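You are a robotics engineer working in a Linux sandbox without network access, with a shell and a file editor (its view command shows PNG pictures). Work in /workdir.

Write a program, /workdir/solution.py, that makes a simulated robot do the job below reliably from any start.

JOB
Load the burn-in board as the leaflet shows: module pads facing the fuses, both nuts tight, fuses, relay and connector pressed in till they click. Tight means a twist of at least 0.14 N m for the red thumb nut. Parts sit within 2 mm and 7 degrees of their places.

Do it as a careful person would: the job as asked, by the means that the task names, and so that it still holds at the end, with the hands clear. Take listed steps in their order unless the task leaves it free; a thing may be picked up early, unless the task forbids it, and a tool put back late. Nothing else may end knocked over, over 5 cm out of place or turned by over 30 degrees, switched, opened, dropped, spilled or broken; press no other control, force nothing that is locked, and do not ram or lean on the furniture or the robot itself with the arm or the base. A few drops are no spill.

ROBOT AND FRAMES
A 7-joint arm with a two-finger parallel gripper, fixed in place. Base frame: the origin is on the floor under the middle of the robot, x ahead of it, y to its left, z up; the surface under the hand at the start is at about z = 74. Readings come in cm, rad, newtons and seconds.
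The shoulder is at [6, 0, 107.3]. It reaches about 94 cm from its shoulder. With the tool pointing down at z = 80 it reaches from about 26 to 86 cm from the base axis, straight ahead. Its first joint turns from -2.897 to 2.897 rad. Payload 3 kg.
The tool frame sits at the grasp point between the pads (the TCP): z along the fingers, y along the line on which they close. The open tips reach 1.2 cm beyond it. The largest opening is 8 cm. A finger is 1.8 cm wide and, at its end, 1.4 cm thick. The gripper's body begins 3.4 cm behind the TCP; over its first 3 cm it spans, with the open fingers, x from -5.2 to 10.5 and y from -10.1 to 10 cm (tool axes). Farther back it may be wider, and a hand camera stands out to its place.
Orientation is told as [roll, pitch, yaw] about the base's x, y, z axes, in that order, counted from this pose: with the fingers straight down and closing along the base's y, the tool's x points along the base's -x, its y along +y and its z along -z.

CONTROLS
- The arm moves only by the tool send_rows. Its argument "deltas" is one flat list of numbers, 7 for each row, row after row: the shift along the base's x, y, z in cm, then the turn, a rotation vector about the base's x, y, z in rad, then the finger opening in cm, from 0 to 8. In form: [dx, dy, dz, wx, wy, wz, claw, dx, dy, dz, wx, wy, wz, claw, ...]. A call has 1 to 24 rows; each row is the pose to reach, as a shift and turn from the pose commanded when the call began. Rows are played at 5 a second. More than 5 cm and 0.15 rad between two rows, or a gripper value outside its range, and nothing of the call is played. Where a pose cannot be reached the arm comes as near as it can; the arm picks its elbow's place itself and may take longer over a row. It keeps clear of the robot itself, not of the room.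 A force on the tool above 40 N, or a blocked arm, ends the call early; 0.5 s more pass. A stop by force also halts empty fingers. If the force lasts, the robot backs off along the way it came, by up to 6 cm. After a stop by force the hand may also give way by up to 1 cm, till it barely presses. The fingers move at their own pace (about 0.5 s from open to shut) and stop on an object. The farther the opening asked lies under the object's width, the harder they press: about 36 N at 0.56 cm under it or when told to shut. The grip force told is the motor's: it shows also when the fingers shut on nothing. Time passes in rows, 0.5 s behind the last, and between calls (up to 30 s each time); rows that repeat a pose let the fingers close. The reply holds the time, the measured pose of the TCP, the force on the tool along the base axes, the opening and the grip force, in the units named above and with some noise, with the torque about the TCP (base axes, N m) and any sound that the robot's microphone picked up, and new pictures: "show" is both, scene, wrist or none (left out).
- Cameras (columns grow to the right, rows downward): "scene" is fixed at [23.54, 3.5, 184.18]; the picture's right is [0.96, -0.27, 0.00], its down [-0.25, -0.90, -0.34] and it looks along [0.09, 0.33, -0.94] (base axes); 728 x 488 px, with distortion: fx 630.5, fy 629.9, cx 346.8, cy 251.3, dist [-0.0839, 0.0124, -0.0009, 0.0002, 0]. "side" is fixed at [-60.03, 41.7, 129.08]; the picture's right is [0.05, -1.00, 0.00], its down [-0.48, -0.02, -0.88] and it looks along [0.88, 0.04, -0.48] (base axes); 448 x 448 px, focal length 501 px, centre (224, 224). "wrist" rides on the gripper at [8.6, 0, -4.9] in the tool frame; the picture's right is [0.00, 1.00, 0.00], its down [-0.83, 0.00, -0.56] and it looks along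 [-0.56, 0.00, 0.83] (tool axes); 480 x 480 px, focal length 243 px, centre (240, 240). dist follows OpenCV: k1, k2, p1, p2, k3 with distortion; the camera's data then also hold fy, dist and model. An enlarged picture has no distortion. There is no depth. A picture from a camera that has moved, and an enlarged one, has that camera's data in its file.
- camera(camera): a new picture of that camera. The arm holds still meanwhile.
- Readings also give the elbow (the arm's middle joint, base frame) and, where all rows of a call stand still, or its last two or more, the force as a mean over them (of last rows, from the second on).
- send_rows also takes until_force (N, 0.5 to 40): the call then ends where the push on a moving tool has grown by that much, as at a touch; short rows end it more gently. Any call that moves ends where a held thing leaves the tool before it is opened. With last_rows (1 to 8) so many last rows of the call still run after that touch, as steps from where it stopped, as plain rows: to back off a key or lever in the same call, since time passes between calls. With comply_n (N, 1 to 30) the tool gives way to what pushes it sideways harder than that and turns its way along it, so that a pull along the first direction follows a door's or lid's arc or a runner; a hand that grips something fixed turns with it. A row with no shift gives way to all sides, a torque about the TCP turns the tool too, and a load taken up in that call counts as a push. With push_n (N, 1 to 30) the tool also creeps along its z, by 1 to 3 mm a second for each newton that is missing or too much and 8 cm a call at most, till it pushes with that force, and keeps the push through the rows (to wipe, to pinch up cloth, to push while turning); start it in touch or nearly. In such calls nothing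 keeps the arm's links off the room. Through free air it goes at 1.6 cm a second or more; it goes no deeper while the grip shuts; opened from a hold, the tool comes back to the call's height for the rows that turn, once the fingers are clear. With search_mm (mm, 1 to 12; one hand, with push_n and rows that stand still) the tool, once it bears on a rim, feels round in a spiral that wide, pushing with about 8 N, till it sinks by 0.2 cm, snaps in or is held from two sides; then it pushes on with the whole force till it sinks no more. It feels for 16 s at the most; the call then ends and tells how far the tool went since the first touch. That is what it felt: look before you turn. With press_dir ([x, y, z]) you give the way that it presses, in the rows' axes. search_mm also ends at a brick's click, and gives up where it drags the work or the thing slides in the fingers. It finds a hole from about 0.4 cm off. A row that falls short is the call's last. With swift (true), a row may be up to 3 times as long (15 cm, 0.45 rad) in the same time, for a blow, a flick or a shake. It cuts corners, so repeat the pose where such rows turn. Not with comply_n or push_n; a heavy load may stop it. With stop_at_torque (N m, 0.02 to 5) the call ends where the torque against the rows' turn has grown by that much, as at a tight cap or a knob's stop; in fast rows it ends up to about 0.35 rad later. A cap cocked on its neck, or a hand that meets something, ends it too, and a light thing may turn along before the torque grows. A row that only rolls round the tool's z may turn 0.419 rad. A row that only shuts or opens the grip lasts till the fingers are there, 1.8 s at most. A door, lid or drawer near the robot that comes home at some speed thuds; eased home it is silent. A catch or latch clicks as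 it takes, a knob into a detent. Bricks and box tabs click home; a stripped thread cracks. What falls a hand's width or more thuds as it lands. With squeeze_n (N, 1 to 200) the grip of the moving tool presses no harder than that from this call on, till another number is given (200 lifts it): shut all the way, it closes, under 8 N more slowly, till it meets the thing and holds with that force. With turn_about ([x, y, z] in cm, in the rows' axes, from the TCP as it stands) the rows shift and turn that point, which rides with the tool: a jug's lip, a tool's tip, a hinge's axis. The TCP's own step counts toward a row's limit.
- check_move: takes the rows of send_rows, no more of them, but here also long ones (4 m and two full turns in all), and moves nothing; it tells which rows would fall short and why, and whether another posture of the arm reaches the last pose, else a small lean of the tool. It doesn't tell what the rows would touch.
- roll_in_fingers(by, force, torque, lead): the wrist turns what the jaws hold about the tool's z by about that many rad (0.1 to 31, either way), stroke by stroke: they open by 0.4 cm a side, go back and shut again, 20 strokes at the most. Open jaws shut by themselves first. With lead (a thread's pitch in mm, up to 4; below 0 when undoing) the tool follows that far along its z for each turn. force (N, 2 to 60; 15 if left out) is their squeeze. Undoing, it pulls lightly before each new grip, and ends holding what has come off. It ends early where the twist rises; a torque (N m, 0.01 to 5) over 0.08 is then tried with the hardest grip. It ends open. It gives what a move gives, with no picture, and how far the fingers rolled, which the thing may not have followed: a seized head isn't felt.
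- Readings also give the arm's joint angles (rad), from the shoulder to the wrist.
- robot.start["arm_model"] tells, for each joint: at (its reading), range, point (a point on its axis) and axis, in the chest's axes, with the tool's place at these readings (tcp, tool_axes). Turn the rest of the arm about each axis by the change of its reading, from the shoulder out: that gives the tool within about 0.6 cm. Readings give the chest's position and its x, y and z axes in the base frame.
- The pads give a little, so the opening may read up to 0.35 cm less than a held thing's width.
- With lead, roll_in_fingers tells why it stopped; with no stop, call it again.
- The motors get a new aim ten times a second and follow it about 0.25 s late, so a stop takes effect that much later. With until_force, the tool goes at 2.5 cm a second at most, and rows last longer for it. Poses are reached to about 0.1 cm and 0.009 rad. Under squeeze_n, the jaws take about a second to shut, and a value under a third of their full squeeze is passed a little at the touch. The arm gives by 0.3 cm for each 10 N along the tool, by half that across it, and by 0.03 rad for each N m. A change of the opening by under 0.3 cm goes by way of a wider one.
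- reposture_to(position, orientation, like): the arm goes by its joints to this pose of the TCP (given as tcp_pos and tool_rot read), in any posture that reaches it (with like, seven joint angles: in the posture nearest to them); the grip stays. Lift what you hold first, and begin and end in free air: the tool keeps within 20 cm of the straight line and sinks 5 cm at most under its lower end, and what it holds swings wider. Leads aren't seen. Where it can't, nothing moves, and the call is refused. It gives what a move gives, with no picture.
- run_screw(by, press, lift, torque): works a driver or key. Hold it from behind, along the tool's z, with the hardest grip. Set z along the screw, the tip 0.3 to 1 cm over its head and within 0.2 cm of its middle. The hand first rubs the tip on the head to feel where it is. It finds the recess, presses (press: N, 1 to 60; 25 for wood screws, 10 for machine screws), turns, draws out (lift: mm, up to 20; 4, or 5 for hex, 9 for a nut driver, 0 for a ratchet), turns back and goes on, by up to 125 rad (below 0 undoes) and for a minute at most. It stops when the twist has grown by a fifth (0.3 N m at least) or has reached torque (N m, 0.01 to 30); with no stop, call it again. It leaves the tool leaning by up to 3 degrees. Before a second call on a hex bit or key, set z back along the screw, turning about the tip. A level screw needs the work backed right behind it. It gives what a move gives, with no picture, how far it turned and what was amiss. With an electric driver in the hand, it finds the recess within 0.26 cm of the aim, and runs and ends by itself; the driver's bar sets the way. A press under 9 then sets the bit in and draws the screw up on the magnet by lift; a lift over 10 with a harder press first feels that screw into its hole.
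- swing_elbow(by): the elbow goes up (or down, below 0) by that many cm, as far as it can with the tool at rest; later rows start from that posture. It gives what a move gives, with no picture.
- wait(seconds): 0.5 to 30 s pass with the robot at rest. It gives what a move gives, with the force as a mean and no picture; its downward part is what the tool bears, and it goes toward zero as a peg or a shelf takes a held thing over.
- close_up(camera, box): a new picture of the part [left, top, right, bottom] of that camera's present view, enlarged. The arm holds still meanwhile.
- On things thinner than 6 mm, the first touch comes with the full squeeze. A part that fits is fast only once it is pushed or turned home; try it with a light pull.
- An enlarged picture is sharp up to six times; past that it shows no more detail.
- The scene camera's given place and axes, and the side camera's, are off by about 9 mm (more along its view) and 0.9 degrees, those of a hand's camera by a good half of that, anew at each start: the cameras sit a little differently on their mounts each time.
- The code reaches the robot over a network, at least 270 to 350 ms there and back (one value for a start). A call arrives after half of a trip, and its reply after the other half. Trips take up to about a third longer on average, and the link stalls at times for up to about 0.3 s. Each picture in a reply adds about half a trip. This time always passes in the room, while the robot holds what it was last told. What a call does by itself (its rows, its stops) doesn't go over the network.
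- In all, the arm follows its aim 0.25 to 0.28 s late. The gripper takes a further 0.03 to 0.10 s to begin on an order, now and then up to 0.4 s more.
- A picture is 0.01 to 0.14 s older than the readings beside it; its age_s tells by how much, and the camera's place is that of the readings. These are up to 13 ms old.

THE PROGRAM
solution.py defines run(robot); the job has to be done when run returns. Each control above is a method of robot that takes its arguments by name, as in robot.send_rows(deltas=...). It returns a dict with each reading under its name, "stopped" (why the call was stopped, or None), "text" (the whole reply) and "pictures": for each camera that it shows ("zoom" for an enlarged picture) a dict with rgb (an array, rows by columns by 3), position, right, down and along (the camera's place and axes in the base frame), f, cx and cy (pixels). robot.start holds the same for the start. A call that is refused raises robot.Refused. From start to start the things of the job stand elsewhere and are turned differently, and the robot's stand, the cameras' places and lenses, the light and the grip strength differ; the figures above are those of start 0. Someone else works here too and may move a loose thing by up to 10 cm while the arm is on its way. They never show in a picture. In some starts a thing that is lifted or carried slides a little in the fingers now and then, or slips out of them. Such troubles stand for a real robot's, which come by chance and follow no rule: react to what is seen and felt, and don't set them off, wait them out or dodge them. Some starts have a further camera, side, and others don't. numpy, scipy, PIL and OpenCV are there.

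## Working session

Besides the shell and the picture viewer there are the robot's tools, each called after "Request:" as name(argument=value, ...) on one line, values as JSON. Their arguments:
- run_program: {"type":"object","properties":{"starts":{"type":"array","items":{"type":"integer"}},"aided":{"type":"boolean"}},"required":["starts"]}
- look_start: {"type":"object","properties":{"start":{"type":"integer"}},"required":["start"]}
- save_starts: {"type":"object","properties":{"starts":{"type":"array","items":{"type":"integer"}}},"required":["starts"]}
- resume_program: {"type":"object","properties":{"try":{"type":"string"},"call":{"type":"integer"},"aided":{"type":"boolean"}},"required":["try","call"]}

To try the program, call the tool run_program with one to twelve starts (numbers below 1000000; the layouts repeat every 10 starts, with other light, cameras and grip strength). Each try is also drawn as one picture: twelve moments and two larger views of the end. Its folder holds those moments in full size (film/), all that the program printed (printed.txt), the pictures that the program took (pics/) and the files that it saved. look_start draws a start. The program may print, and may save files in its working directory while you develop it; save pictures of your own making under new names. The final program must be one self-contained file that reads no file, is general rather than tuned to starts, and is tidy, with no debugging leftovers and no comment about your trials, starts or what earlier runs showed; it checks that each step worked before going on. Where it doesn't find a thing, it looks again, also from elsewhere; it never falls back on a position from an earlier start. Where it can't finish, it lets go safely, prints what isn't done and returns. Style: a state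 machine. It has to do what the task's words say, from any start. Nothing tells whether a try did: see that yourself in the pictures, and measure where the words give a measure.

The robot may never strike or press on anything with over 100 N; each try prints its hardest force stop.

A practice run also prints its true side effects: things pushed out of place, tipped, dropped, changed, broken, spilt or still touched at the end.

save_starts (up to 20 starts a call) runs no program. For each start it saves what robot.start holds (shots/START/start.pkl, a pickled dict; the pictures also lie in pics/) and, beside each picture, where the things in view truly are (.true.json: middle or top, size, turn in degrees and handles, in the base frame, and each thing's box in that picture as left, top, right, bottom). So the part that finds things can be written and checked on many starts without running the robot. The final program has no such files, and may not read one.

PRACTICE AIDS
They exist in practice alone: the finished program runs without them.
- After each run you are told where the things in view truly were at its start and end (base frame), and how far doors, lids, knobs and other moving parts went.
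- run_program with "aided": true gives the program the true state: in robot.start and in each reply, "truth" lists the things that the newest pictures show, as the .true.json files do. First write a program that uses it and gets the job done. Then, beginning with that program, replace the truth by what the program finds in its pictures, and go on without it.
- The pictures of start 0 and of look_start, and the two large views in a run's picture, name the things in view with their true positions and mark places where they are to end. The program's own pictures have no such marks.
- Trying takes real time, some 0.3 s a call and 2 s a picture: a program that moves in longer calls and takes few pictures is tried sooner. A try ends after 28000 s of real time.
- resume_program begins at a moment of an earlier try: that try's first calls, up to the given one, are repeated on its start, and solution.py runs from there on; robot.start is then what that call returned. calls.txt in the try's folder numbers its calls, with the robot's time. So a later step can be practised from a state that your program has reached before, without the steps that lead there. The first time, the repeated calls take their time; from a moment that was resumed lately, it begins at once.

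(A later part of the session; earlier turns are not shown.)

View /workdir/runs/055_start171/film.png

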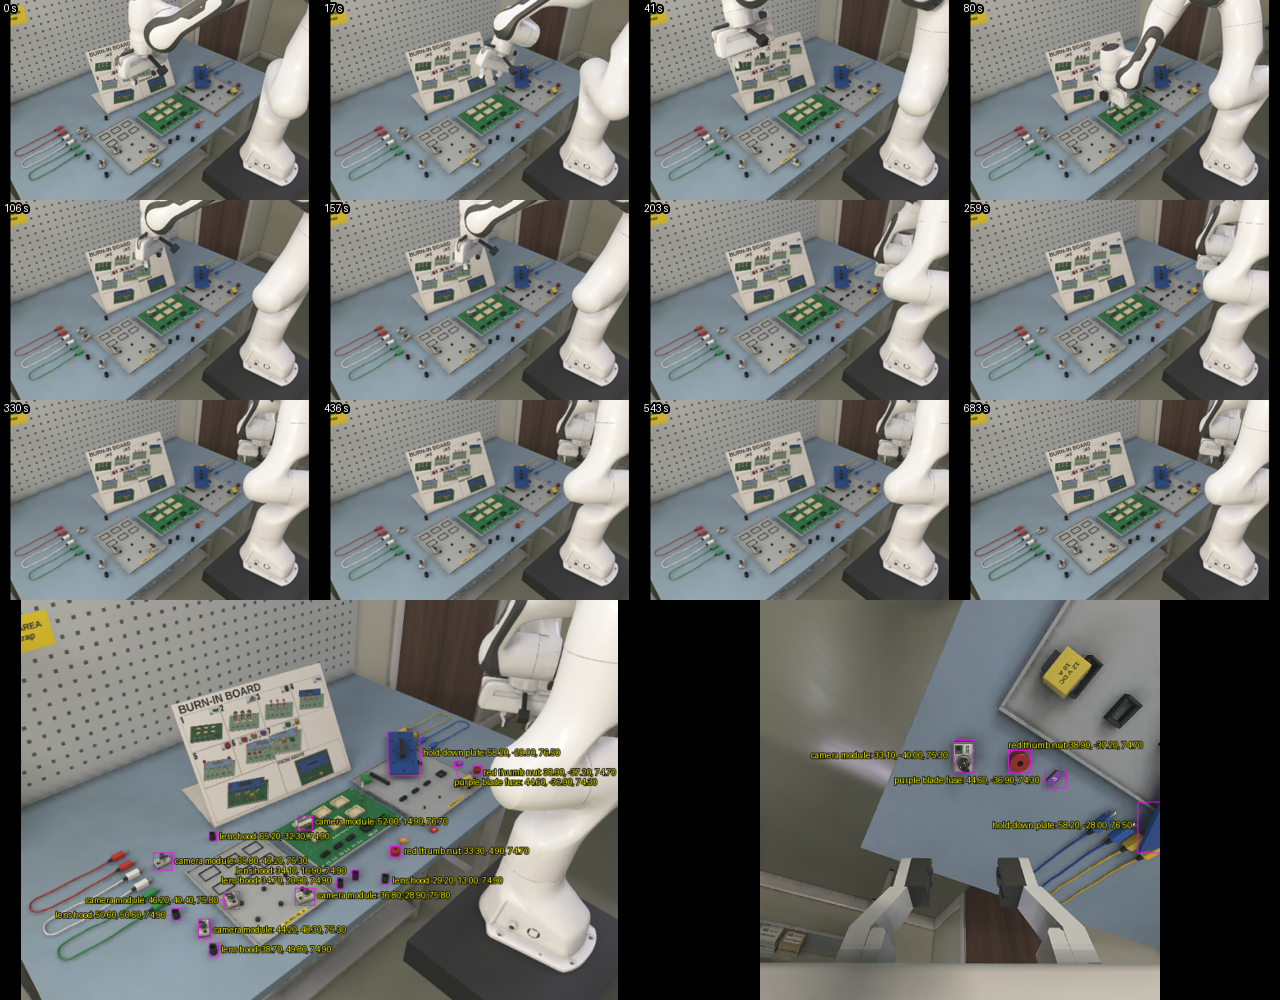

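```bash
cd /workdir; cp solution.py dev/final_2235.py; rm -rf dev/src_2235; cp -r src dev/src_2235; cat src/50_job* | sed -n 1,305p
```

```text
# ----------------------------------------------------------------------------------------- job

# Stations for the hand camera: its place in the board's frame, and the hand's yaw, pitch and roll.
OVERVIEW = ((0, -13, 43), 0, 0.2, 0)
CALIBRATION = [((0, 0, 30), 0, 0.55, 0), ((-14, -3, 24), -1.4, 0, 0), ((-16, -14, 28), 0, 0, 0),
               ((0, -10, 26), 0, 0, -0.5), ((0, -9, 17), 0, 0, 0), ((0, -10, 26), 0, 0, 0.5),
               ((16, -14, 28), 0, 0, 0), ((14, -3, 24), 1.4, 0, 0)]
# Where a part is to lie in the tool's frame for the first and for the second of its close-ups.
CLOSE_UPS = [[(7, 0, 11), (4, 7, 11), (4, -7, 11)], [(0, 0, 6), (0, 0, 10)]]
PLATE_WEIGHT = 2.2
# How far a held part is likely to be off, along and about the tool's axes: as a rule, and after a swing.
HELD_SPREAD = np.array([0.08, 0.08, 0.06, 0.005, 0.025, 0.005])
SWUNG_SPREAD = np.array([0.2, 0.06, 0.2, 0.005, 0.15, 0.005])
NUT_LEAD = 0.1 / (2 * np.pi)  # cm for each rad
NUT_GRIP, NUT_OPENING = 1.55, 3.0  # the TCP's height over a nut's foot, and the opening that clears the nut
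STROKE_START = -3.4  # the last joint's angle before a stroke on a nut
QUICK_STROKE, SLOW_STROKE = (5.3, ROW_ROLL), (1.5, 0.07)  # the longest turn in one grip, and its turn a row
NUT_TOUCH = 20  # N, the squeeze with which the fingers meet a nut on its stud
NUT_STEP = 0.025  # rad between two readings of the twist
WIGGLE = 0.2  # rad
PRESS_FORCES = (12, 22, 30)
TRIES_A_STEP = 10


class Setback(Exception):
    """Something has not worked; the job goes on by freeing the hand and looking again."""


class Job:
    """The state machine: each state is a method that acts and returns the next state."""

    def __init__(self, robot):
        self.arm = Arm(robot)
        self.world = self.planner = None
        self.done = {}  # the parts that are set in, by the slot's name
        self.slot = self.part = self.move = self.seat = None
        self.held = None  # the pose, in the tool's frame, of the part in the hand
        self.taken_at = self.taken_width = None  # the tool's pose and opening when it closed on that part
        self.onward = None  # the state that follows the pick
        self.tries = self.surveys = 0
        self.misses = 0  # the picks that have failed in a row

    def run(self, state):
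        while state:
            try:
                state = state()
            except (Setback, self.arm.robot.Refused, ArithmeticError, LookupError, ValueError, cv2.error) as setback:
                print(f"{self.slot.name if self.slot else 'setting up'}: {setback}")
                self.tries += 1
                state = None if state == self.finish else self.recover if self.tries < 2 * TRIES_A_STEP else self.finish

    # ---- getting about

    def replan(self, but=None):
        self.planner = Planner(self.arm.kinematics, self.world.terrain(but))

    @property
    def holding(self):
        return self.held is not None and self.arm.width > 0.6 * self.taken_width

    def check(self, stopped):
        """Make sure that a move has run to its end, with the part still in the hand."""
        if self.held is not None and not self.holding:
            raise Setback("the part has slipped out of the fingers")
        if stopped:
            raise Setback(stopped.split(";")[0])

    def travel(self, goal):
        """Take the tool through free air to a pose."""
        arm, joints = self.arm, self.planner.joints(goal)
        if joints is None:
            raise Setback("out of reach")
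        cargo = () if self.held is None else self.held @ self.part.kind.points
        for _ in range(3):
            self.mend_posture()
            start, end = arm.waypoint(arm.aim, arm.joints), arm.waypoint(goal, joints)
            self.check(arm.through(self.planner.route(start, end, cargo)))
            if np.abs(arm.pose.step_to(goal) * (1, 1, 1, 15, 15, 15)).max() < 1.2:
                return
        raise Setback("the arm fell short")

    def mend_posture(self):
        """Undo a drift of the elbow to one side or a flip of the wrist; by the joints only high over the table."""
        arm = self.arm
        if arm.joints[1] > 0.35 and abs(arm.joints[2]) > 0.6:
            self.check(arm.call("swing_elbow", by=20)["stopped"])
        if abs(arm.joints[2]) > 0.9 or abs(arm.joints[4]) > 2:
            self.check(arm.rear(max(10 - self.planner.headroom(arm.pose, 8), 0)))
            self.check(arm.reposture([arm.pose, *self.planner.havens(arm.pose)]))

    def view_from(self, point, poses):
        pose = self.planner.vantage(point, poses)
        if pose is None:
            raise Setback("no place to look from")
        if self.held is None:
            self.arm.opening = 8.0
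        self.travel(pose)

    def come_down(self, goal, height):
        """Line the open fingers up at a height over a pose, and lower them to it by feel."""
        arm, above = self.arm, goal.raised(height)
        self.check(arm.line(above, 1.0))
        arm.settle(above, 0.08)
        if not arm.shift(goal.pos[2] + 0.3 - arm.pose.pos[2], 0.5, until_force=4):
            arm.shift(goal.pos[2] - arm.pose.pos[2] - 0.05, 0.2, until_force=3)
        if arm.pose.pos[2] - goal.pos[2] > 0.25:
            raise Setback("the fingers came down on something")

    def go_to_station(self, eye, yaw, pitch, roll, subject=(0, 0, 0)):
        board = self.world.board
        rot = tool_rotation(heading(board.rot[:, 1]) + yaw) @ turn((roll, pitch, 0))
        self.view_from(board @ subject, [Pose(board @ eye - rot @ self.arm.camera.pos, rot)])

    # ---- states: finding things

    def find_board(self):
        """Find the board roughly, in the scene picture or else by looking round from the hand."""
        score, board = spot_board(View(self.arm.robot.camera(camera="scene")["pictures"]["scene"]))
        guesses = [board] if score > 0.2 else []
        guesses += [flat_pose(6 + 50 * np.cos(azimuth), 50 * np.sin(azimuth), TABLE_GUESS + 8, azimuth - np.pi / 2)
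                    for azimuth in (0, 0.8, -0.8, 1.6, -1.6)]
        for guess in guesses:
            self.world = World(guess)
            self.replan()
            self.go_to_station(*OVERVIEW)
            view = self.arm.look()
            score, board = spot_board(view)
            if score > 0.3:
                self.world = World(board)
                self.arm.gain = self.arm.gain * white_balance(view, board)
                return self.calibrate
        raise Setback("the board is not in sight")

    def calibrate(self):
        """Work out how the hand camera sits, from views of the board."""
        self.replan()
        views = []
        for station in CALIBRATION:
            self.go_to_station(*station)
            views.append(self.arm.look(self.world.board.pos, 16))
        result = calibrate(views, self.world.board)
        if result is None:
            raise Setback("the camera could not be calibrated")
        self.arm.mount, self.world = result[0], World(result[1])
        return self.survey

    def survey(self):
        """Look over the whole table, each time from other places, and find all that is loose."""
        world, arm, round_ = self.world, self.arm, self.surveys
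        self.surveys += 1
        self.replan()
        self.go_to_station(*OVERVIEW)
        views = [arm.look()]
        if not world.find_board(views[0]):
            raise Setback("the board is not where it was")
        if self.done:
            views.append(arm.look(world.board.pos, 15))
            world.drop_absent(views[-1])
            self.done = {name: part for name, part in self.done.items() if part in world.parts}
        for x in (-28, 28):
            aside = (0, 9, -9)[round_ % 3]
            self.go_to_station((x + aside, -7, 45 - abs(aside)), aside * 0.04, 0.25, 0, (x, 0, 0))
            views.append(arm.look())
            views += [arm.look(world.board @ (x + dx, y, -1), 18) for dx in (-14, 14) for y in (-12, 13)]
        if not world.find_fixtures(views) and round_ < 2 and not self.done:
            raise Setback("a tray or the leaflet is not in sight")
        world.parts = [part for part in world.parts if part.installed]
        world.find_parts(views)
        world.find_clutter(views)
        return self.choose

    def look_nearby(self):
        """Look for a part round the place where it was last seen."""
        world, lost = self.world, self.part
        place = world.ground.floor(lost.middle)
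        world.parts = [part for part in world.parts if part is not lost]
        self.replan()
        rot = tool_rotation(self.arm.kinematics.azimuth(place))
        self.view_from(place, [Pose(place - rot @ (0, 0, 28), rot)])
        world.find_parts([self.arm.look(), self.arm.look(place, 14)])
        if world.missing(lost.kind):
            return self.survey
        nearest = min(world.loose(lost.kind), key=lambda part: np.linalg.norm(part.middle - place), default=lost)
        nearest.troubles = max(nearest.troubles, lost.troubles)
        return self.choose

    # ---- states: one part after the other

    def target(self):
        """The pose that the part is to have in its slot."""
        seat = self.world.board @ self.slot.pose
        if self.slot.kind is HOOD:
            module = self.done[self.slot.name.replace("hood", "module")]
            seat = Pose(np.r_[(module.pose @ (LENS, 0, 2))[:2], seat.pos[2]], seat.rot)
        return seat

    def plan(self, part, staging):
        """The best move for a part into the slot, or else, if allowed, to a better place."""
        self.replan(but=part)
        kind, facing = part.kind, self.arm.aim.rot[:, 0]
        if self.planner.astride(kind, part.pose):
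            # It may have to be twisted loose, so the wrist is to be in the middle of its range.
            facing = 8 * tool_rotation(self.arm.kinematics.azimuth(part.middle) + TWIST_MIDDLE)[:, 0]
        targets = [(self.target() @ same, 0) for same in kind.symmetries]
        move, self.onward = self.planner.plan(kind, kind.holds, part.pose, targets, facing, kind.max_lean), self.carry
        if not move and kind in FUSES.values():
            move, self.onward = self.planner.pinching(kind, part.pose, self.target()), self.swing_upright
        if not move and staging:
            move, self.onward = self.planner.staging(kind, part.pose, facing), self.lay_down
        return move

    def choose(self):
        """Take the leaflet's next step, and the part that is easiest to get for it."""
        slot = next((slot for slot in STEPS if slot.name not in self.done), None)
        self.part = self.seat = None
        if slot is not self.slot:
            self.slot, self.tries, self.arm.snapped = slot, 0, False
        if slot is None or self.tries >= TRIES_A_STEP:
            return self.finish
        if isinstance(slot, Twist):
            return self.reach_nut
        choices = []
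        parts = self.world.loose(slot.kind)
        for part in [part for part in parts if self.world.on_board(part) and part.troubles < 3] or parts:
            move = self.plan(part, staging=False)
            choices.append(((move.cost if move else 10) + 3 * part.troubles, len(choices), part, move))
            if choices[-1][0] < 0.5:
                break
        if not choices:
            self.tries += 1
            return self.suspect_slot
        self.part, self.move = min(choices)[2:]
        return self.inspect

    def inspect(self):
        """Place the part exactly from two close-ups, and plan its move."""
        part, arm = self.part, self.arm
        yaw = lean_and_yaw((part.pose @ self.move.grasp).rot)[1] if self.move else arm.kinematics.azimuth(part.middle)
        rot, radius = tool_rotation(yaw), part.kind.shape.radius
        self.replan()
        views = []
        for offsets in CLOSE_UPS:
            poses = [Pose(part.middle - rot @ (at + EZ * (radius - 1.5)), rot) for at in offsets]
            if self.planner.vantage(part.middle, poses):
                self.view_from(part.middle, poses)
                views.append(arm.look(part.middle, radius + 2))
        if len(views) < 2 or not self.world.locate(part, views):
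            self.world.refuted.append(part)
            raise Setback("the part is not found where it was seen")
        self.move = self.plan(part, staging=True)
        if not self.move or self.misses >= 2:
            return self.nudge
        self.seat = None if self.onward == self.lay_down else self.world.board.inv @ self.move.target
        return self.pick

    def nudge(self):
        """Push a part that the fingers cannot get hold of toward the open, or drag it there by its top."""
        arm, part, self.misses = self.arm, self.part, 0
        stroke = None if part.kind is PLATE else self.planner.nudging(part.kind, part.pose)
        if not stroke:
            raise Setback("no room to take the part")
        start, end = stroke
        self.replan()
        arm.opening = 0
        self.travel(start.raised(4))
        self.come_down(start, 2.5)
        on_top = (start @ (EZ * TIP))[2] > (part.pose @ part.kind.points)[:, 2].max() - 0.1
        if on_top:
            arm.bear_down(3)
        arm.line(arm.aim.shifted(end.pos - start.pos), 0.4, until_force=7 if on_top else 3)
        part.pose = part.pose.shifted((arm.pose.pos - start.pos) * (1, 1, 0))
        back = arm.aim.shifted(0.3 * unit(start.pos - end.pos))
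        self.check(arm.play([back.raised(height) for height in (0, 1, 4)]))
        self.tries += 1
        return self.look_nearby

    def pick(self):
        """Come down round the part, close on it and lift it."""
        arm, part, hold = self.arm, self.part, self.move.hold
        goal = part.pose @ self.move.grasp
        height = (part.pose @ part.kind.points)[:, 2].max() + 0.8 - (goal @ finger_points(hold.width))[:, 2].min()
        self.misses += 1
        self.replan()
        arm.opening = hold.width + PLAY
        self.travel(goal.raised(height + 1.5))
        self.come_down(goal, height)
        self.replan(but=part)
        self.close_on_part()
        free = self.comes_free(2.0)
        self.misses = 0
        return self.onward if free else self.work_loose

    def close_on_part(self):
        """Shut the fingers, which draws the part to their middle."""
        arm, hold = self.arm, self.move.hold
        arm.grip(0, squeeze_n=hold.squeeze)
        if not -hold.give < arm.width - hold.width < 0.25:
            raise Setback(f"the fingers closed to {arm.width:.2f} cm, not on the part")
        self.taken_at, self.taken_width = arm.pose, arm.width
        held = arm.pose.inv @ self.part.pose
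        held = held.swung(align(held.rot @ hold.axis, EY * np.sign(held.rot[1] @ hold.axis)), held @ hold.centre)
        self.held = held.shifted(-EY * (held @ hold.centre)[1])
```

```bash
cd /workdir; cut -c1-210 runs/055_start171/calls.txt | sed -n 28,150p; ls runs/055_start171/pics | tr '\n' ' '
```

```text
28 43.2 s close_up
29 43.9 s close_up
30 47.9 s send_rows
31 48.3 s camera
32 48.8 s close_up
33 49.4 s close_up
34 50.1 s close_up
35 50.7 s close_up
36 61.5 s send_rows
37 61.9 s close_up
38 63.5 s send_rows
39 63.9 s close_up
40 66.2 s send_rows
41 67.6 s send_rows
42 69.9 s send_rows
43 71.2 s send_rows
44 72.5 s send_rows
45 74.0 s send_rows
46 75.6 s wait
47 79.7 s send_rows
48 80.9 s send_rows
49 84.8 s send_rows
50 85.3 s close_up
51 87.8 s send_rows
52 88.2 s camera
53 88.8 s close_up
54 92.5 s send_rows
55 92.9 s close_up
56 94.6 s send_rows
57 95.1 s close_up
58 99.9 s send_rows
59 102.5 s send_rows
60 104.5 s send_rows
61 105.0 s camera
62 105.5 s close_up
63 109.0 s send_rows
64 109.4 s camera
65 112.0 s send_rows
66 112.5 s camera
67 113.0 s close_up
68 113.6 s close_up
69 114.2 s close_up
70 114.8 s close_up
71 118.7 s send_rows
72 119.1 s camera
73 119.7 s close_up
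74 120.4 s close_up
75 121.0 s close_up
76 121.5 s close_up
77 147.8 s send_rows
78 148.2 s close_up
79 149.9 s send_rows
80 150.3 s close_up
81 152.3 s send_rows
82 154.9 s send_rows
83 156.8 s send_rows
84 157.2 s camera
85 157.8 s close_up
86 171.5 s send_rows
87 171.9 s close_up
88 173.6 s send_rows
89 174.0 s close_up
90 179.7 s send_rows
91 181.2 s send_rows
92 182.3 s send_rows
93 183.4 s send_rows
94 184.6 s send_rows
95 185.7 s send_rows
96 187.8 s send_rows
97 189.1 s send_rows
98 190.5 s send_rows
99 192.1 s send_rows
100 193.6 s wait
101 199.4 s send_rows
102 202.7 s send_rows
103 204.6 s send_rows
104 206.9 s send_rows
105 208.5 s send_rows
106 210.4 s send_rows
107 220.4 s send_rows
108 220.9 s close_up
109 222.6 s send_rows
110 223.0 s close_up
111 227.3 s send_rows
112 228.7 s send_rows
113 230.8 s send_rows
114 232.2 s send_rows
115 233.5 s send_rows
116 235.0 s send_rows
117 236.6 s wait
118 238.7 s send_rows
119 240.6 s send_rows
120 242.8 s send_rows
121 244.1 s send_rows
122 246.2 s send_rows
123 256.7 s send_rows
124 257.1 s close_up
125 258.8 s send_rows
126 259.3 s close_up
127 264.0 s send_rows
128 265.3 s send_rows
129 267.5 s send_rows
130 268.8 s send_rows
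131 270.1 s send_rows
132 271.6 s send_rows
133 273.3 s wait
134 275.4 s send_rows
135 277.3 s send_rows
136 278.4 s send_rows
137 280.7 s send_rows
138 282.0 s send_rows
139 283.9 s send_rows
140 293.9 s send_rows
141 294.3 s close_up
142 296.0 s send_rows
143 296.4 s close_up
144 300.2 s send_rows
145 301.6 s send_rows
146 303.7 s send_rows
147 305.1 s send_rows
148 306.5 s send_rows
149 308.0 s send_rows
150 309.6 s wait
000_scene.json 000_scene.png 000_side.json 000_side.png 000_wrist.json 000_wrist.png 001_scene.json 001_scene.png 003_wrist.json 003_wrist.png 006_zoom.json 006_zoom.png 008_zoom.json 008_zoom.png 011_zoom.json 011_zoom.png 014_zoom.json 014_zoom.png 016_zoom.json 016_zoom.png 019_zoom.json 019_zoom.png 021_zoom.json 021_zoom.png 024_zoom.json 024_zoom.png 029_wrist.json 029_wrist.png 032_wrist.json 032_wrist.png 033_zoom.json 033_zoom.png 034_zoom.json 034_zoom.png 035_zoom.json 035_zoom.png 036_zoom.json 036_zoom.png 039_wrist.json 039_wrist.png 040_zoom.json 040_zoom.png 041_zoom.json 041_zoom.png 042_zoom.json 042_zoom.png 043_zoom.json 043_zoom.png 046_zoom.json 046_zoom.png 048_zoom.json 048_zoom.png 063_zoom.json 063_zoom.png 065_wrist.json 065_wrist.png 066_zoom.json 066_zoom.png 069_zoom.json 069_zoom.png 071_zoom.json 071_zoom.png 076_wrist.json 076_wrist.png 077_zoom.json 077_zoom.png 080_wrist.json 080_wrist.png 083_wrist.json 083_wrist.png 084_zoom.json 084_zoom.png 085_zoom.json 085_zoom.png 086_zoom.json 086_zoom.png 087_zoom.json 087_zoom.png 090_wrist.json 090_wrist.png 091_zoom.json 091_zoom.png 092_zoom.json 092_zoom.png 093_zoom.json 093_zoom.png 094_zoom.json 094_zoom.png 097_zoom.json 097_zoom.png 099_zoom.json 099_zoom.png 104_wrist.json 104_wrist.png 105_zoom.json 105_zoom.png 108_zoom.json 108_zoom.png 110_zoom.json 110_zoom.png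 133_zoom.json 133_zoom.png 135_zoom.json 135_zoom.png 151_zoom.json 151_zoom.png 153_zoom.json 153_zoom.png 171_zoom.json 171_zoom.png 173_zoom.json 173_zoom.png 189_zoom.json 189_zoom.png 191_zoom.json 191_zoom.png 206_zoom.json 206_zoom.png 209_zoom.json 209_zoom.png 224_zoom.json 224_zoom.png 226_zoom.json 226_zoom.png 242_zoom.json 242_zoom.png 244_zoom.json 244_zoom.png 259_zoom.json 259_zoom.png 261_zoom.json 261_zoom.png 276_zoom.json 276_zoom.png 279_zoom.json 279_zoom.png 294_zoom.json 294_zoom.png 296_zoom.json 296_zoom.png 311_zoom.json 311_zoom.png 313_zoom.json 313_zoom.png 328_zoom.json 328_zoom.png 330_zoom.json 330_zoom.png 345_zoom.json 345_zoom.png 347_zoom.json 347_zoom.png 
```

```bash
cd /workdir; cat src/50_job* | sed -n 354,700p
```

```text
    def set_down(self, goal):
        """Lower the held part till it touches, about at a pose of the tool, and let it go."""
        arm = self.arm
        if not arm.line(arm.aim.nudged(arm.pose.step_to(goal.raised(0.5))), 0.5, until_force=3):
            arm.settle(goal.raised(0.5), 0.15)
            arm.shift(-1.5, 0.1, until_force=2)
        self.let_go()

    def let_go(self):
        arm = self.arm
        self.part.pose, self.held = arm.pose @ self.held, None
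        arm.grip(self.move.hold.width + PLAY)
        self.check(arm.play([arm.aim.raised(height) for height in (0.4, 0.9, 1.5, 3, 5.5)]))

    def swing_upright(self):
        """Hook the fuse's blade under the plate's edge, and draw it round that till it points down."""
        arm, world = self.arm, self.world
        rot = tool_rotation(heading(world.board.rot[:, 1]))

        def station(y, z):
            return Pose(world.board @ (PLATE_EDGE + (0, y, z)) - rot @ (self.held @ PIVOT), rot)

        self.travel(station(*SWING[0]).raised(1.5))
        if not world.track_board(self.look_in_hand()):
            raise Setback("the board is not where it was")
        arm.play([arm.aim.nudged(arm.pose.step_to(station(*SWING[0])))], squeeze_n=LIGHT_PINCH)
        blocked = any(arm.line(station(y, z), 0.3, until_force=8) for y, z in SWING[1:])
        arm.play([arm.aim] * 2, squeeze_n=FULL_SQUEEZE)
        self.check(blocked and "the fuse has caught on the plate")
        self.held = self.held.swung(align(self.held.rot[:, 2], -EZ), self.held @ PIVOT).shifted(SWING_SLIP)
        self.check(arm.line(station(-3, 1.8)))
        self.look_in_hand([self.held.swung(turn(EY * lag * DEG), self.held @ PIVOT).shifted(EZ * slide)
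                           for lag in range(-45, 16, 10) for slide in (0, 0.2)], SWUNG_SPREAD)
        if angle_between(self.held.rot[:, 2], -EZ) > 26 * DEG:
            raise Setback("the fuse has not come upright")
        return self.carry

    def carry(self):
        """Bring the part over its slot, and see how it sits in the hand and where the board is."""
        self.travel(self.seated.raised(self.slot.depth + 3))
        self.check(self.arm.shift(-1.5, 0.5, until_force=5))
        if self.world.track_board(self.look_in_hand()):
            return self.insert
        self.tries += 1
        return self.follow_board if self.tries < TRIES_A_STEP else self.put_back

    def follow_board(self):
        """Find the board again, with or without a part in the hand."""
        self.replan(but=self.part)
        self.go_to_station(*OVERVIEW)
        if not self.world.find_board(self.arm.look()):
            raise Setback("the board is not in sight")
        self.replan(but=self.part)
        return self.choose if self.held is None else self.carry

    @property
    def seated(self):
        """The tool's pose with the held part in its slot."""
        return self.world.board @ self.seat @ self.held.inv

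    @property
    def leeway(self):
        """How far to one side of its seat a part may sit; a hood goes along with its module in the socket."""
        return 0.4 if self.slot.kind is HOOD else 0.25

    @property
    def entered(self):
        return self.arm.snapped or self.arm.pose.pos[2] - self.seated.pos[2] < self.slot.entered

    def insert(self):
        """Lower the part into its slot, feeling for the mouth if it does not go straight in."""
        arm, slot, seated = self.arm, self.slot, self.seated
        mouth = seated.raised(slot.depth + 0.3)
        self.check(arm.line(arm.aim.nudged(arm.pose.step_to(mouth)), 0.5, until_force=5))
        arm.settle(mouth, 0.08 if slot.kind.round else 0.05, tries=3)
        arm.shift(seated.pos[2] - 0.2 - arm.pose.pos[2], 0.2, until_force=5)
        self.check(None)
        # A straight push comes first, since feeling about would cock a part that is in the mouth already.
        for options in ({}, {"search_mm": 4}):
            if not self.entered:
                arm.bear_down(9, **options)
        if not self.entered:
            raise Setback("the part does not go in")
        if slot.kind is NUT:
            return self.start_nut
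        if slot.clicks:
            return self.press
        self.let_go()
        return self.verify

    def start_nut(self):
        """Leave the nut standing on its stud, with the open fingers round it."""
        arm, nut = self.arm, self.part
        nut.pose, self.held = arm.pose @ self.held, None
        arm.grip(NUT_OPENING)
        self.check(arm.line(Pose(nut.pose.pos + EZ * NUT_GRIP, tool_rotation(lean_and_yaw(arm.aim.rot)[1])), 0.5))
        self.look_at_nut(nut)
        return self.check_nut

    def check_nut(self):
        """A nut comes to stand on the start of its thread; upside down it slides on to the plate."""
        nut = self.part
        if self.gap(nut) > 0.85:
            raise Setback("the nut has not gone onto its stud")
        if self.gap(nut) > 0.25:
            return self.accept
        print(f"{self.slot.name}: it is upside down and has to be turned over")
        nut.pose = nut.pose @ NUT.flip
        self.check(self.arm.shift(3, 1.5))
        self.tries += 1
        return self.choose

    def look_at_nut(self, nut):
        """See how far a nut stands over the plate, looking from the front of the board."""
        arm, world = self.arm, self.world
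        yaw = nearest_turn(heading(world.board.rot[:, 1]), arm.kinematics.azimuth(nut.middle))
        swing = yaw - arm.waypoint(arm.aim, arm.joints).yaw
        if abs(swing) > 0.6 or arm.opening < NUT_OPENING:
            self.check(arm.roll(swing, NUT_OPENING))
        view = arm.look(nut.middle, 5.5)
        world.track_board(view)
        seat = min((world.board @ (x, y, PLATE_TOP) for x, y in STUDS), key=lambda seat: np.linalg.norm(seat - nut.middle))
        start = Pose(np.r_[seat[:2], max(nut.pose.pos[2], seat[2])], world.board.rot)
        pose, share = world.fit_on_axis(nut, view, start)
        if share < 0.3:
            raise Setback("the nut is not seen on its stud")
        nut.pose = Pose(np.r_[seat[:2], pose.pos[2]], start.rot)

    def reach_nut(self):
        """Put the open fingers round a nut on its stud, unless they are there."""
        arm, nut = self.arm, self.done[self.slot.nut]
        if np.linalg.norm(arm.pose.pos - nut.pose.pos - EZ * NUT_GRIP) > 0.5:
            rot = tool_rotation(heading(self.world.board.rot[:, 1]))
            arm.opening = NUT_OPENING
            self.replan()
            self.travel(Pose(nut.pose.pos + EZ * (NUT_GRIP + 2.5), rot))
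            self.look_at_nut(nut)
            self.come_down(Pose(nut.pose.pos + EZ * NUT_GRIP, rot), 1.5)
        return self.run_down

    def stroke(self, nut, angle, pace, torque):
        """Take a new grip on a nut and turn it; tells whether the twist has risen to the torque."""
        arm = self.arm
        self.check(arm.roll(min(arm.joints[6] - STROKE_START, angle + 0.3), NUT_OPENING))
        astray = nut.pose.pos + EZ * (NUT_GRIP - NUT_LEAD * angle) - arm.pose.pos
        self.check(arm.roll(0, 0, shift=0.7 * astray, squeeze_n=NUT_TOUCH))
        stopped = arm.roll(-angle, 0, pace=pace, stop_at_torque=torque, squeeze_n=FULL_SQUEEZE)
        if stopped and "torque" in stopped:
            return True
        self.check(stopped)
        nut.pose = nut.pose.raised(-NUT_LEAD * angle)
        return False

    def gap(self, nut):
        return (self.world.board.inv @ nut.pose.pos)[2] - PLATE_TOP

    def run_down(self):
        """Spin the nut down its stud, by as many turns as it stands over the plate."""
        nut, (longest, pace), bears = self.done[self.slot.nut], QUICK_STROKE, False
        for _ in range(4):
            if self.gap(nut) < (0.2 if bears else 0.06):
                return self.tighten if self.slot.torque else self.leave_nut
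            angle = self.gap(nut) / NUT_LEAD
            strokes = int(np.ceil(angle / longest))
            bears = any(self.stroke(nut, angle / strokes, pace, 0.12) for _ in range(strokes))
            self.look_at_nut(nut)
        raise Setback("the nut does not run down")

    def tighten(self):
        """Turn the nut on, slowly, till the twist has risen to the step's torque and stays there."""
        nut, torque = self.done[self.slot.nut], self.slot.torque
        if not any(self.stroke(nut, *SLOW_STROKE, torque) and self.draw_up(torque) for _ in range(10)):
            raise Setback("the nut does not come tight")
        self.look_at_nut(nut)
        if self.gap(nut) > 0.2:
            raise Setback("the nut has stuck over the plate")
        return self.leave_nut

    def draw_up(self, torque):
        """Turn a gripped nut by small steps; tells whether the twist, read at rest, reaches the torque."""
        for _ in range(15):
            self.check(self.arm.play([self.arm.aim.nudged(-NUT_STEP * FREE[5])]))
            if self.arm.twist >= torque:
                print(f"{self.slot.name}: {self.arm.twist:.2f} N m")
                return True
        return False

    def leave_nut(self):
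        self.arm.opening = NUT_OPENING
        self.check(self.arm.play([self.arm.aim.raised(height) for height in (0, 1.2, 3.5)]))
        self.done[self.slot.name] = self.done[self.slot.nut]
        return self.choose

    def press_till_snap(self, home):
        """Push down, harder and harder, till the part is heard to snap in or the tool sinks past a pose."""
        arm = self.arm
        for force in PRESS_FORCES:
            if not arm.snapped and arm.pose.pos[2] > home.pos[2] - 0.2:
                arm.bear_down(force)
        arm.bear_down(1)

    def press(self):
        """Press the held part home."""
        self.press_till_snap(self.seated)
        self.let_go()
        return self.verify if self.arm.snapped else self.look_at_slot

    def press_on_top(self):
        """Press a part that stands in its holder home with the shut fingers, which cannot cock it."""
        arm, seat = self.arm, self.world.board @ self.seat
        top = (seat @ self.part.kind.points)[:, 2].max()
        touch = Pose(np.r_[seat.pos[:2], top + TIP], tool_rotation(heading(self.world.board.rot[:, 1])))
        arm.grip(0)
        self.check(arm.line(touch.raised(1.5), 1.5))
        arm.settle(touch.raised(1.5), 0.08)
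        arm.shift(-1.7, 0.3, until_force=5)
        self.press_till_snap(touch)
        self.check(arm.shift(5, 1.5))
        arm.grip(NUT_OPENING)
        return self.verify

    def verify(self):
        """See that the part sits in its slot; one that has not been heard to snap in has to sit right down."""
        world, part = self.world, self.part
        view = self.arm.look(part.middle, max(part.kind.shape.radius + 1, 5.5))
        world.track_board(view)
        seat = world.board @ self.seat
        part.pose, share = fit([view], part.kind.shape, seat, SLIDING, others=world.things(but=part))
        leeway = self.leeway if not self.slot.clicks else 0.5 if self.arm.snapped else 0.07
        if share < 0.35 or part.kind.difference(seat, part.pose)[0] > leeway:
            raise Setback("the part does not sit in its place")
        return self.accept

    def accept(self):
        self.world.install(self.part)
        self.done[self.slot.name] = self.part
        print(f"{self.slot.name}: {'clicked home' if self.slot.clicks and self.arm.snapped else 'in place'}")
        return self.choose

    # ---- states: clearing up

    def recover(self):
        """Draw the hand up, put back what it still holds, and look again."""
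        arm = self.arm
        if self.holding and self.tries < TRIES_A_STEP + 3 and not arm.shift(2.5, 0.3, until_force=6):
            return self.put_back
        self.free_hand()
        if self.slot is None:
            return self.survey if self.surveys else self.find_board
        if self.part is None:
            return self.follow_board
        self.part.troubles += 1
        near_slot = self.seat and np.linalg.norm(self.part.pose.pos - self.world.board @ self.seat.pos) < 6
        if near_slot and self.part.troubles < 5:
            return self.look_at_slot
        return self.look_nearby if self.part.troubles % 3 else self.survey

    def suspect_slot(self):
        """Suppose, with a part missing or the way in blocked, that one has dropped into the slot."""
        self.part = Part(self.slot.kind, self.target())
        self.seat = self.world.board.inv @ self.part.pose
        return self.look_at_slot

    def look_at_slot(self):
        """See whether a part that has left the fingers has gone into the slot."""
        world, part, slot = self.world, self.part, self.slot
        seat, rot = world.board @ self.seat, tool_rotation(heading(world.board.rot[:, 1]))
        self.replan()
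        self.view_from(seat.pos, [Pose(seat.pos + EZ * (part.kind.shape.radius / 2 + up), rot) for up in (8, 10, 13)])
        view = self.arm.look(seat @ part.kind.shape.middle, max(part.kind.shape.radius + 1, 5.5))
        world.track_board(view)
        seat = world.board @ self.seat
        pose, share = world.fit_on_axis(part, view, seat.raised(slot.entered / 2))
        aside, over = np.linalg.norm((pose.pos - seat.pos)[:2]), pose.pos[2] - seat.pos[2]
        if share < 0.4 or aside > self.leeway or not -0.35 < over < slot.entered:
            self.seat = None
            return self.look_nearby
        part.pose = pose
        world.admit(part)
        if slot.kind is NUT:
            return self.check_nut
        return self.press_on_top if slot.clicks else self.verify

    def free_hand(self):
        arm = self.arm
        if self.held is not None:
            self.part.pose, self.held = arm.pose @ self.held, None
        if arm.opening < arm.width + 0.1 and arm.width > 0.2:
            arm.grip(arm.width + PLAY)
        arm.shift(4, 0.8, until_force=10)

    def put_back(self):
        """Put the part back where it was taken from."""
        over_slot = self.seat and np.linalg.norm((self.arm.pose.pos - self.seated.pos)[:2]) < 1
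        self.travel(self.taken_at.raised(3))
        self.set_down(self.taken_at)
        self.part.troubles += 1
        return self.suspect_slot if over_slot else self.look_nearby

    def finish(self):
        """Tell what is not done, and draw the hand away."""
        for slot in STEPS:
            if slot.name not in self.done:
                print(f"not done: {slot.name}")
        if self.holding:
            self.arm.shift(-15, 0.5, until_force=4)
        self.free_hand()
        self.arm.shift(6, 2, until_force=10)


def run(robot):
    job = Job(robot)
    job.run(job.find_board)
```

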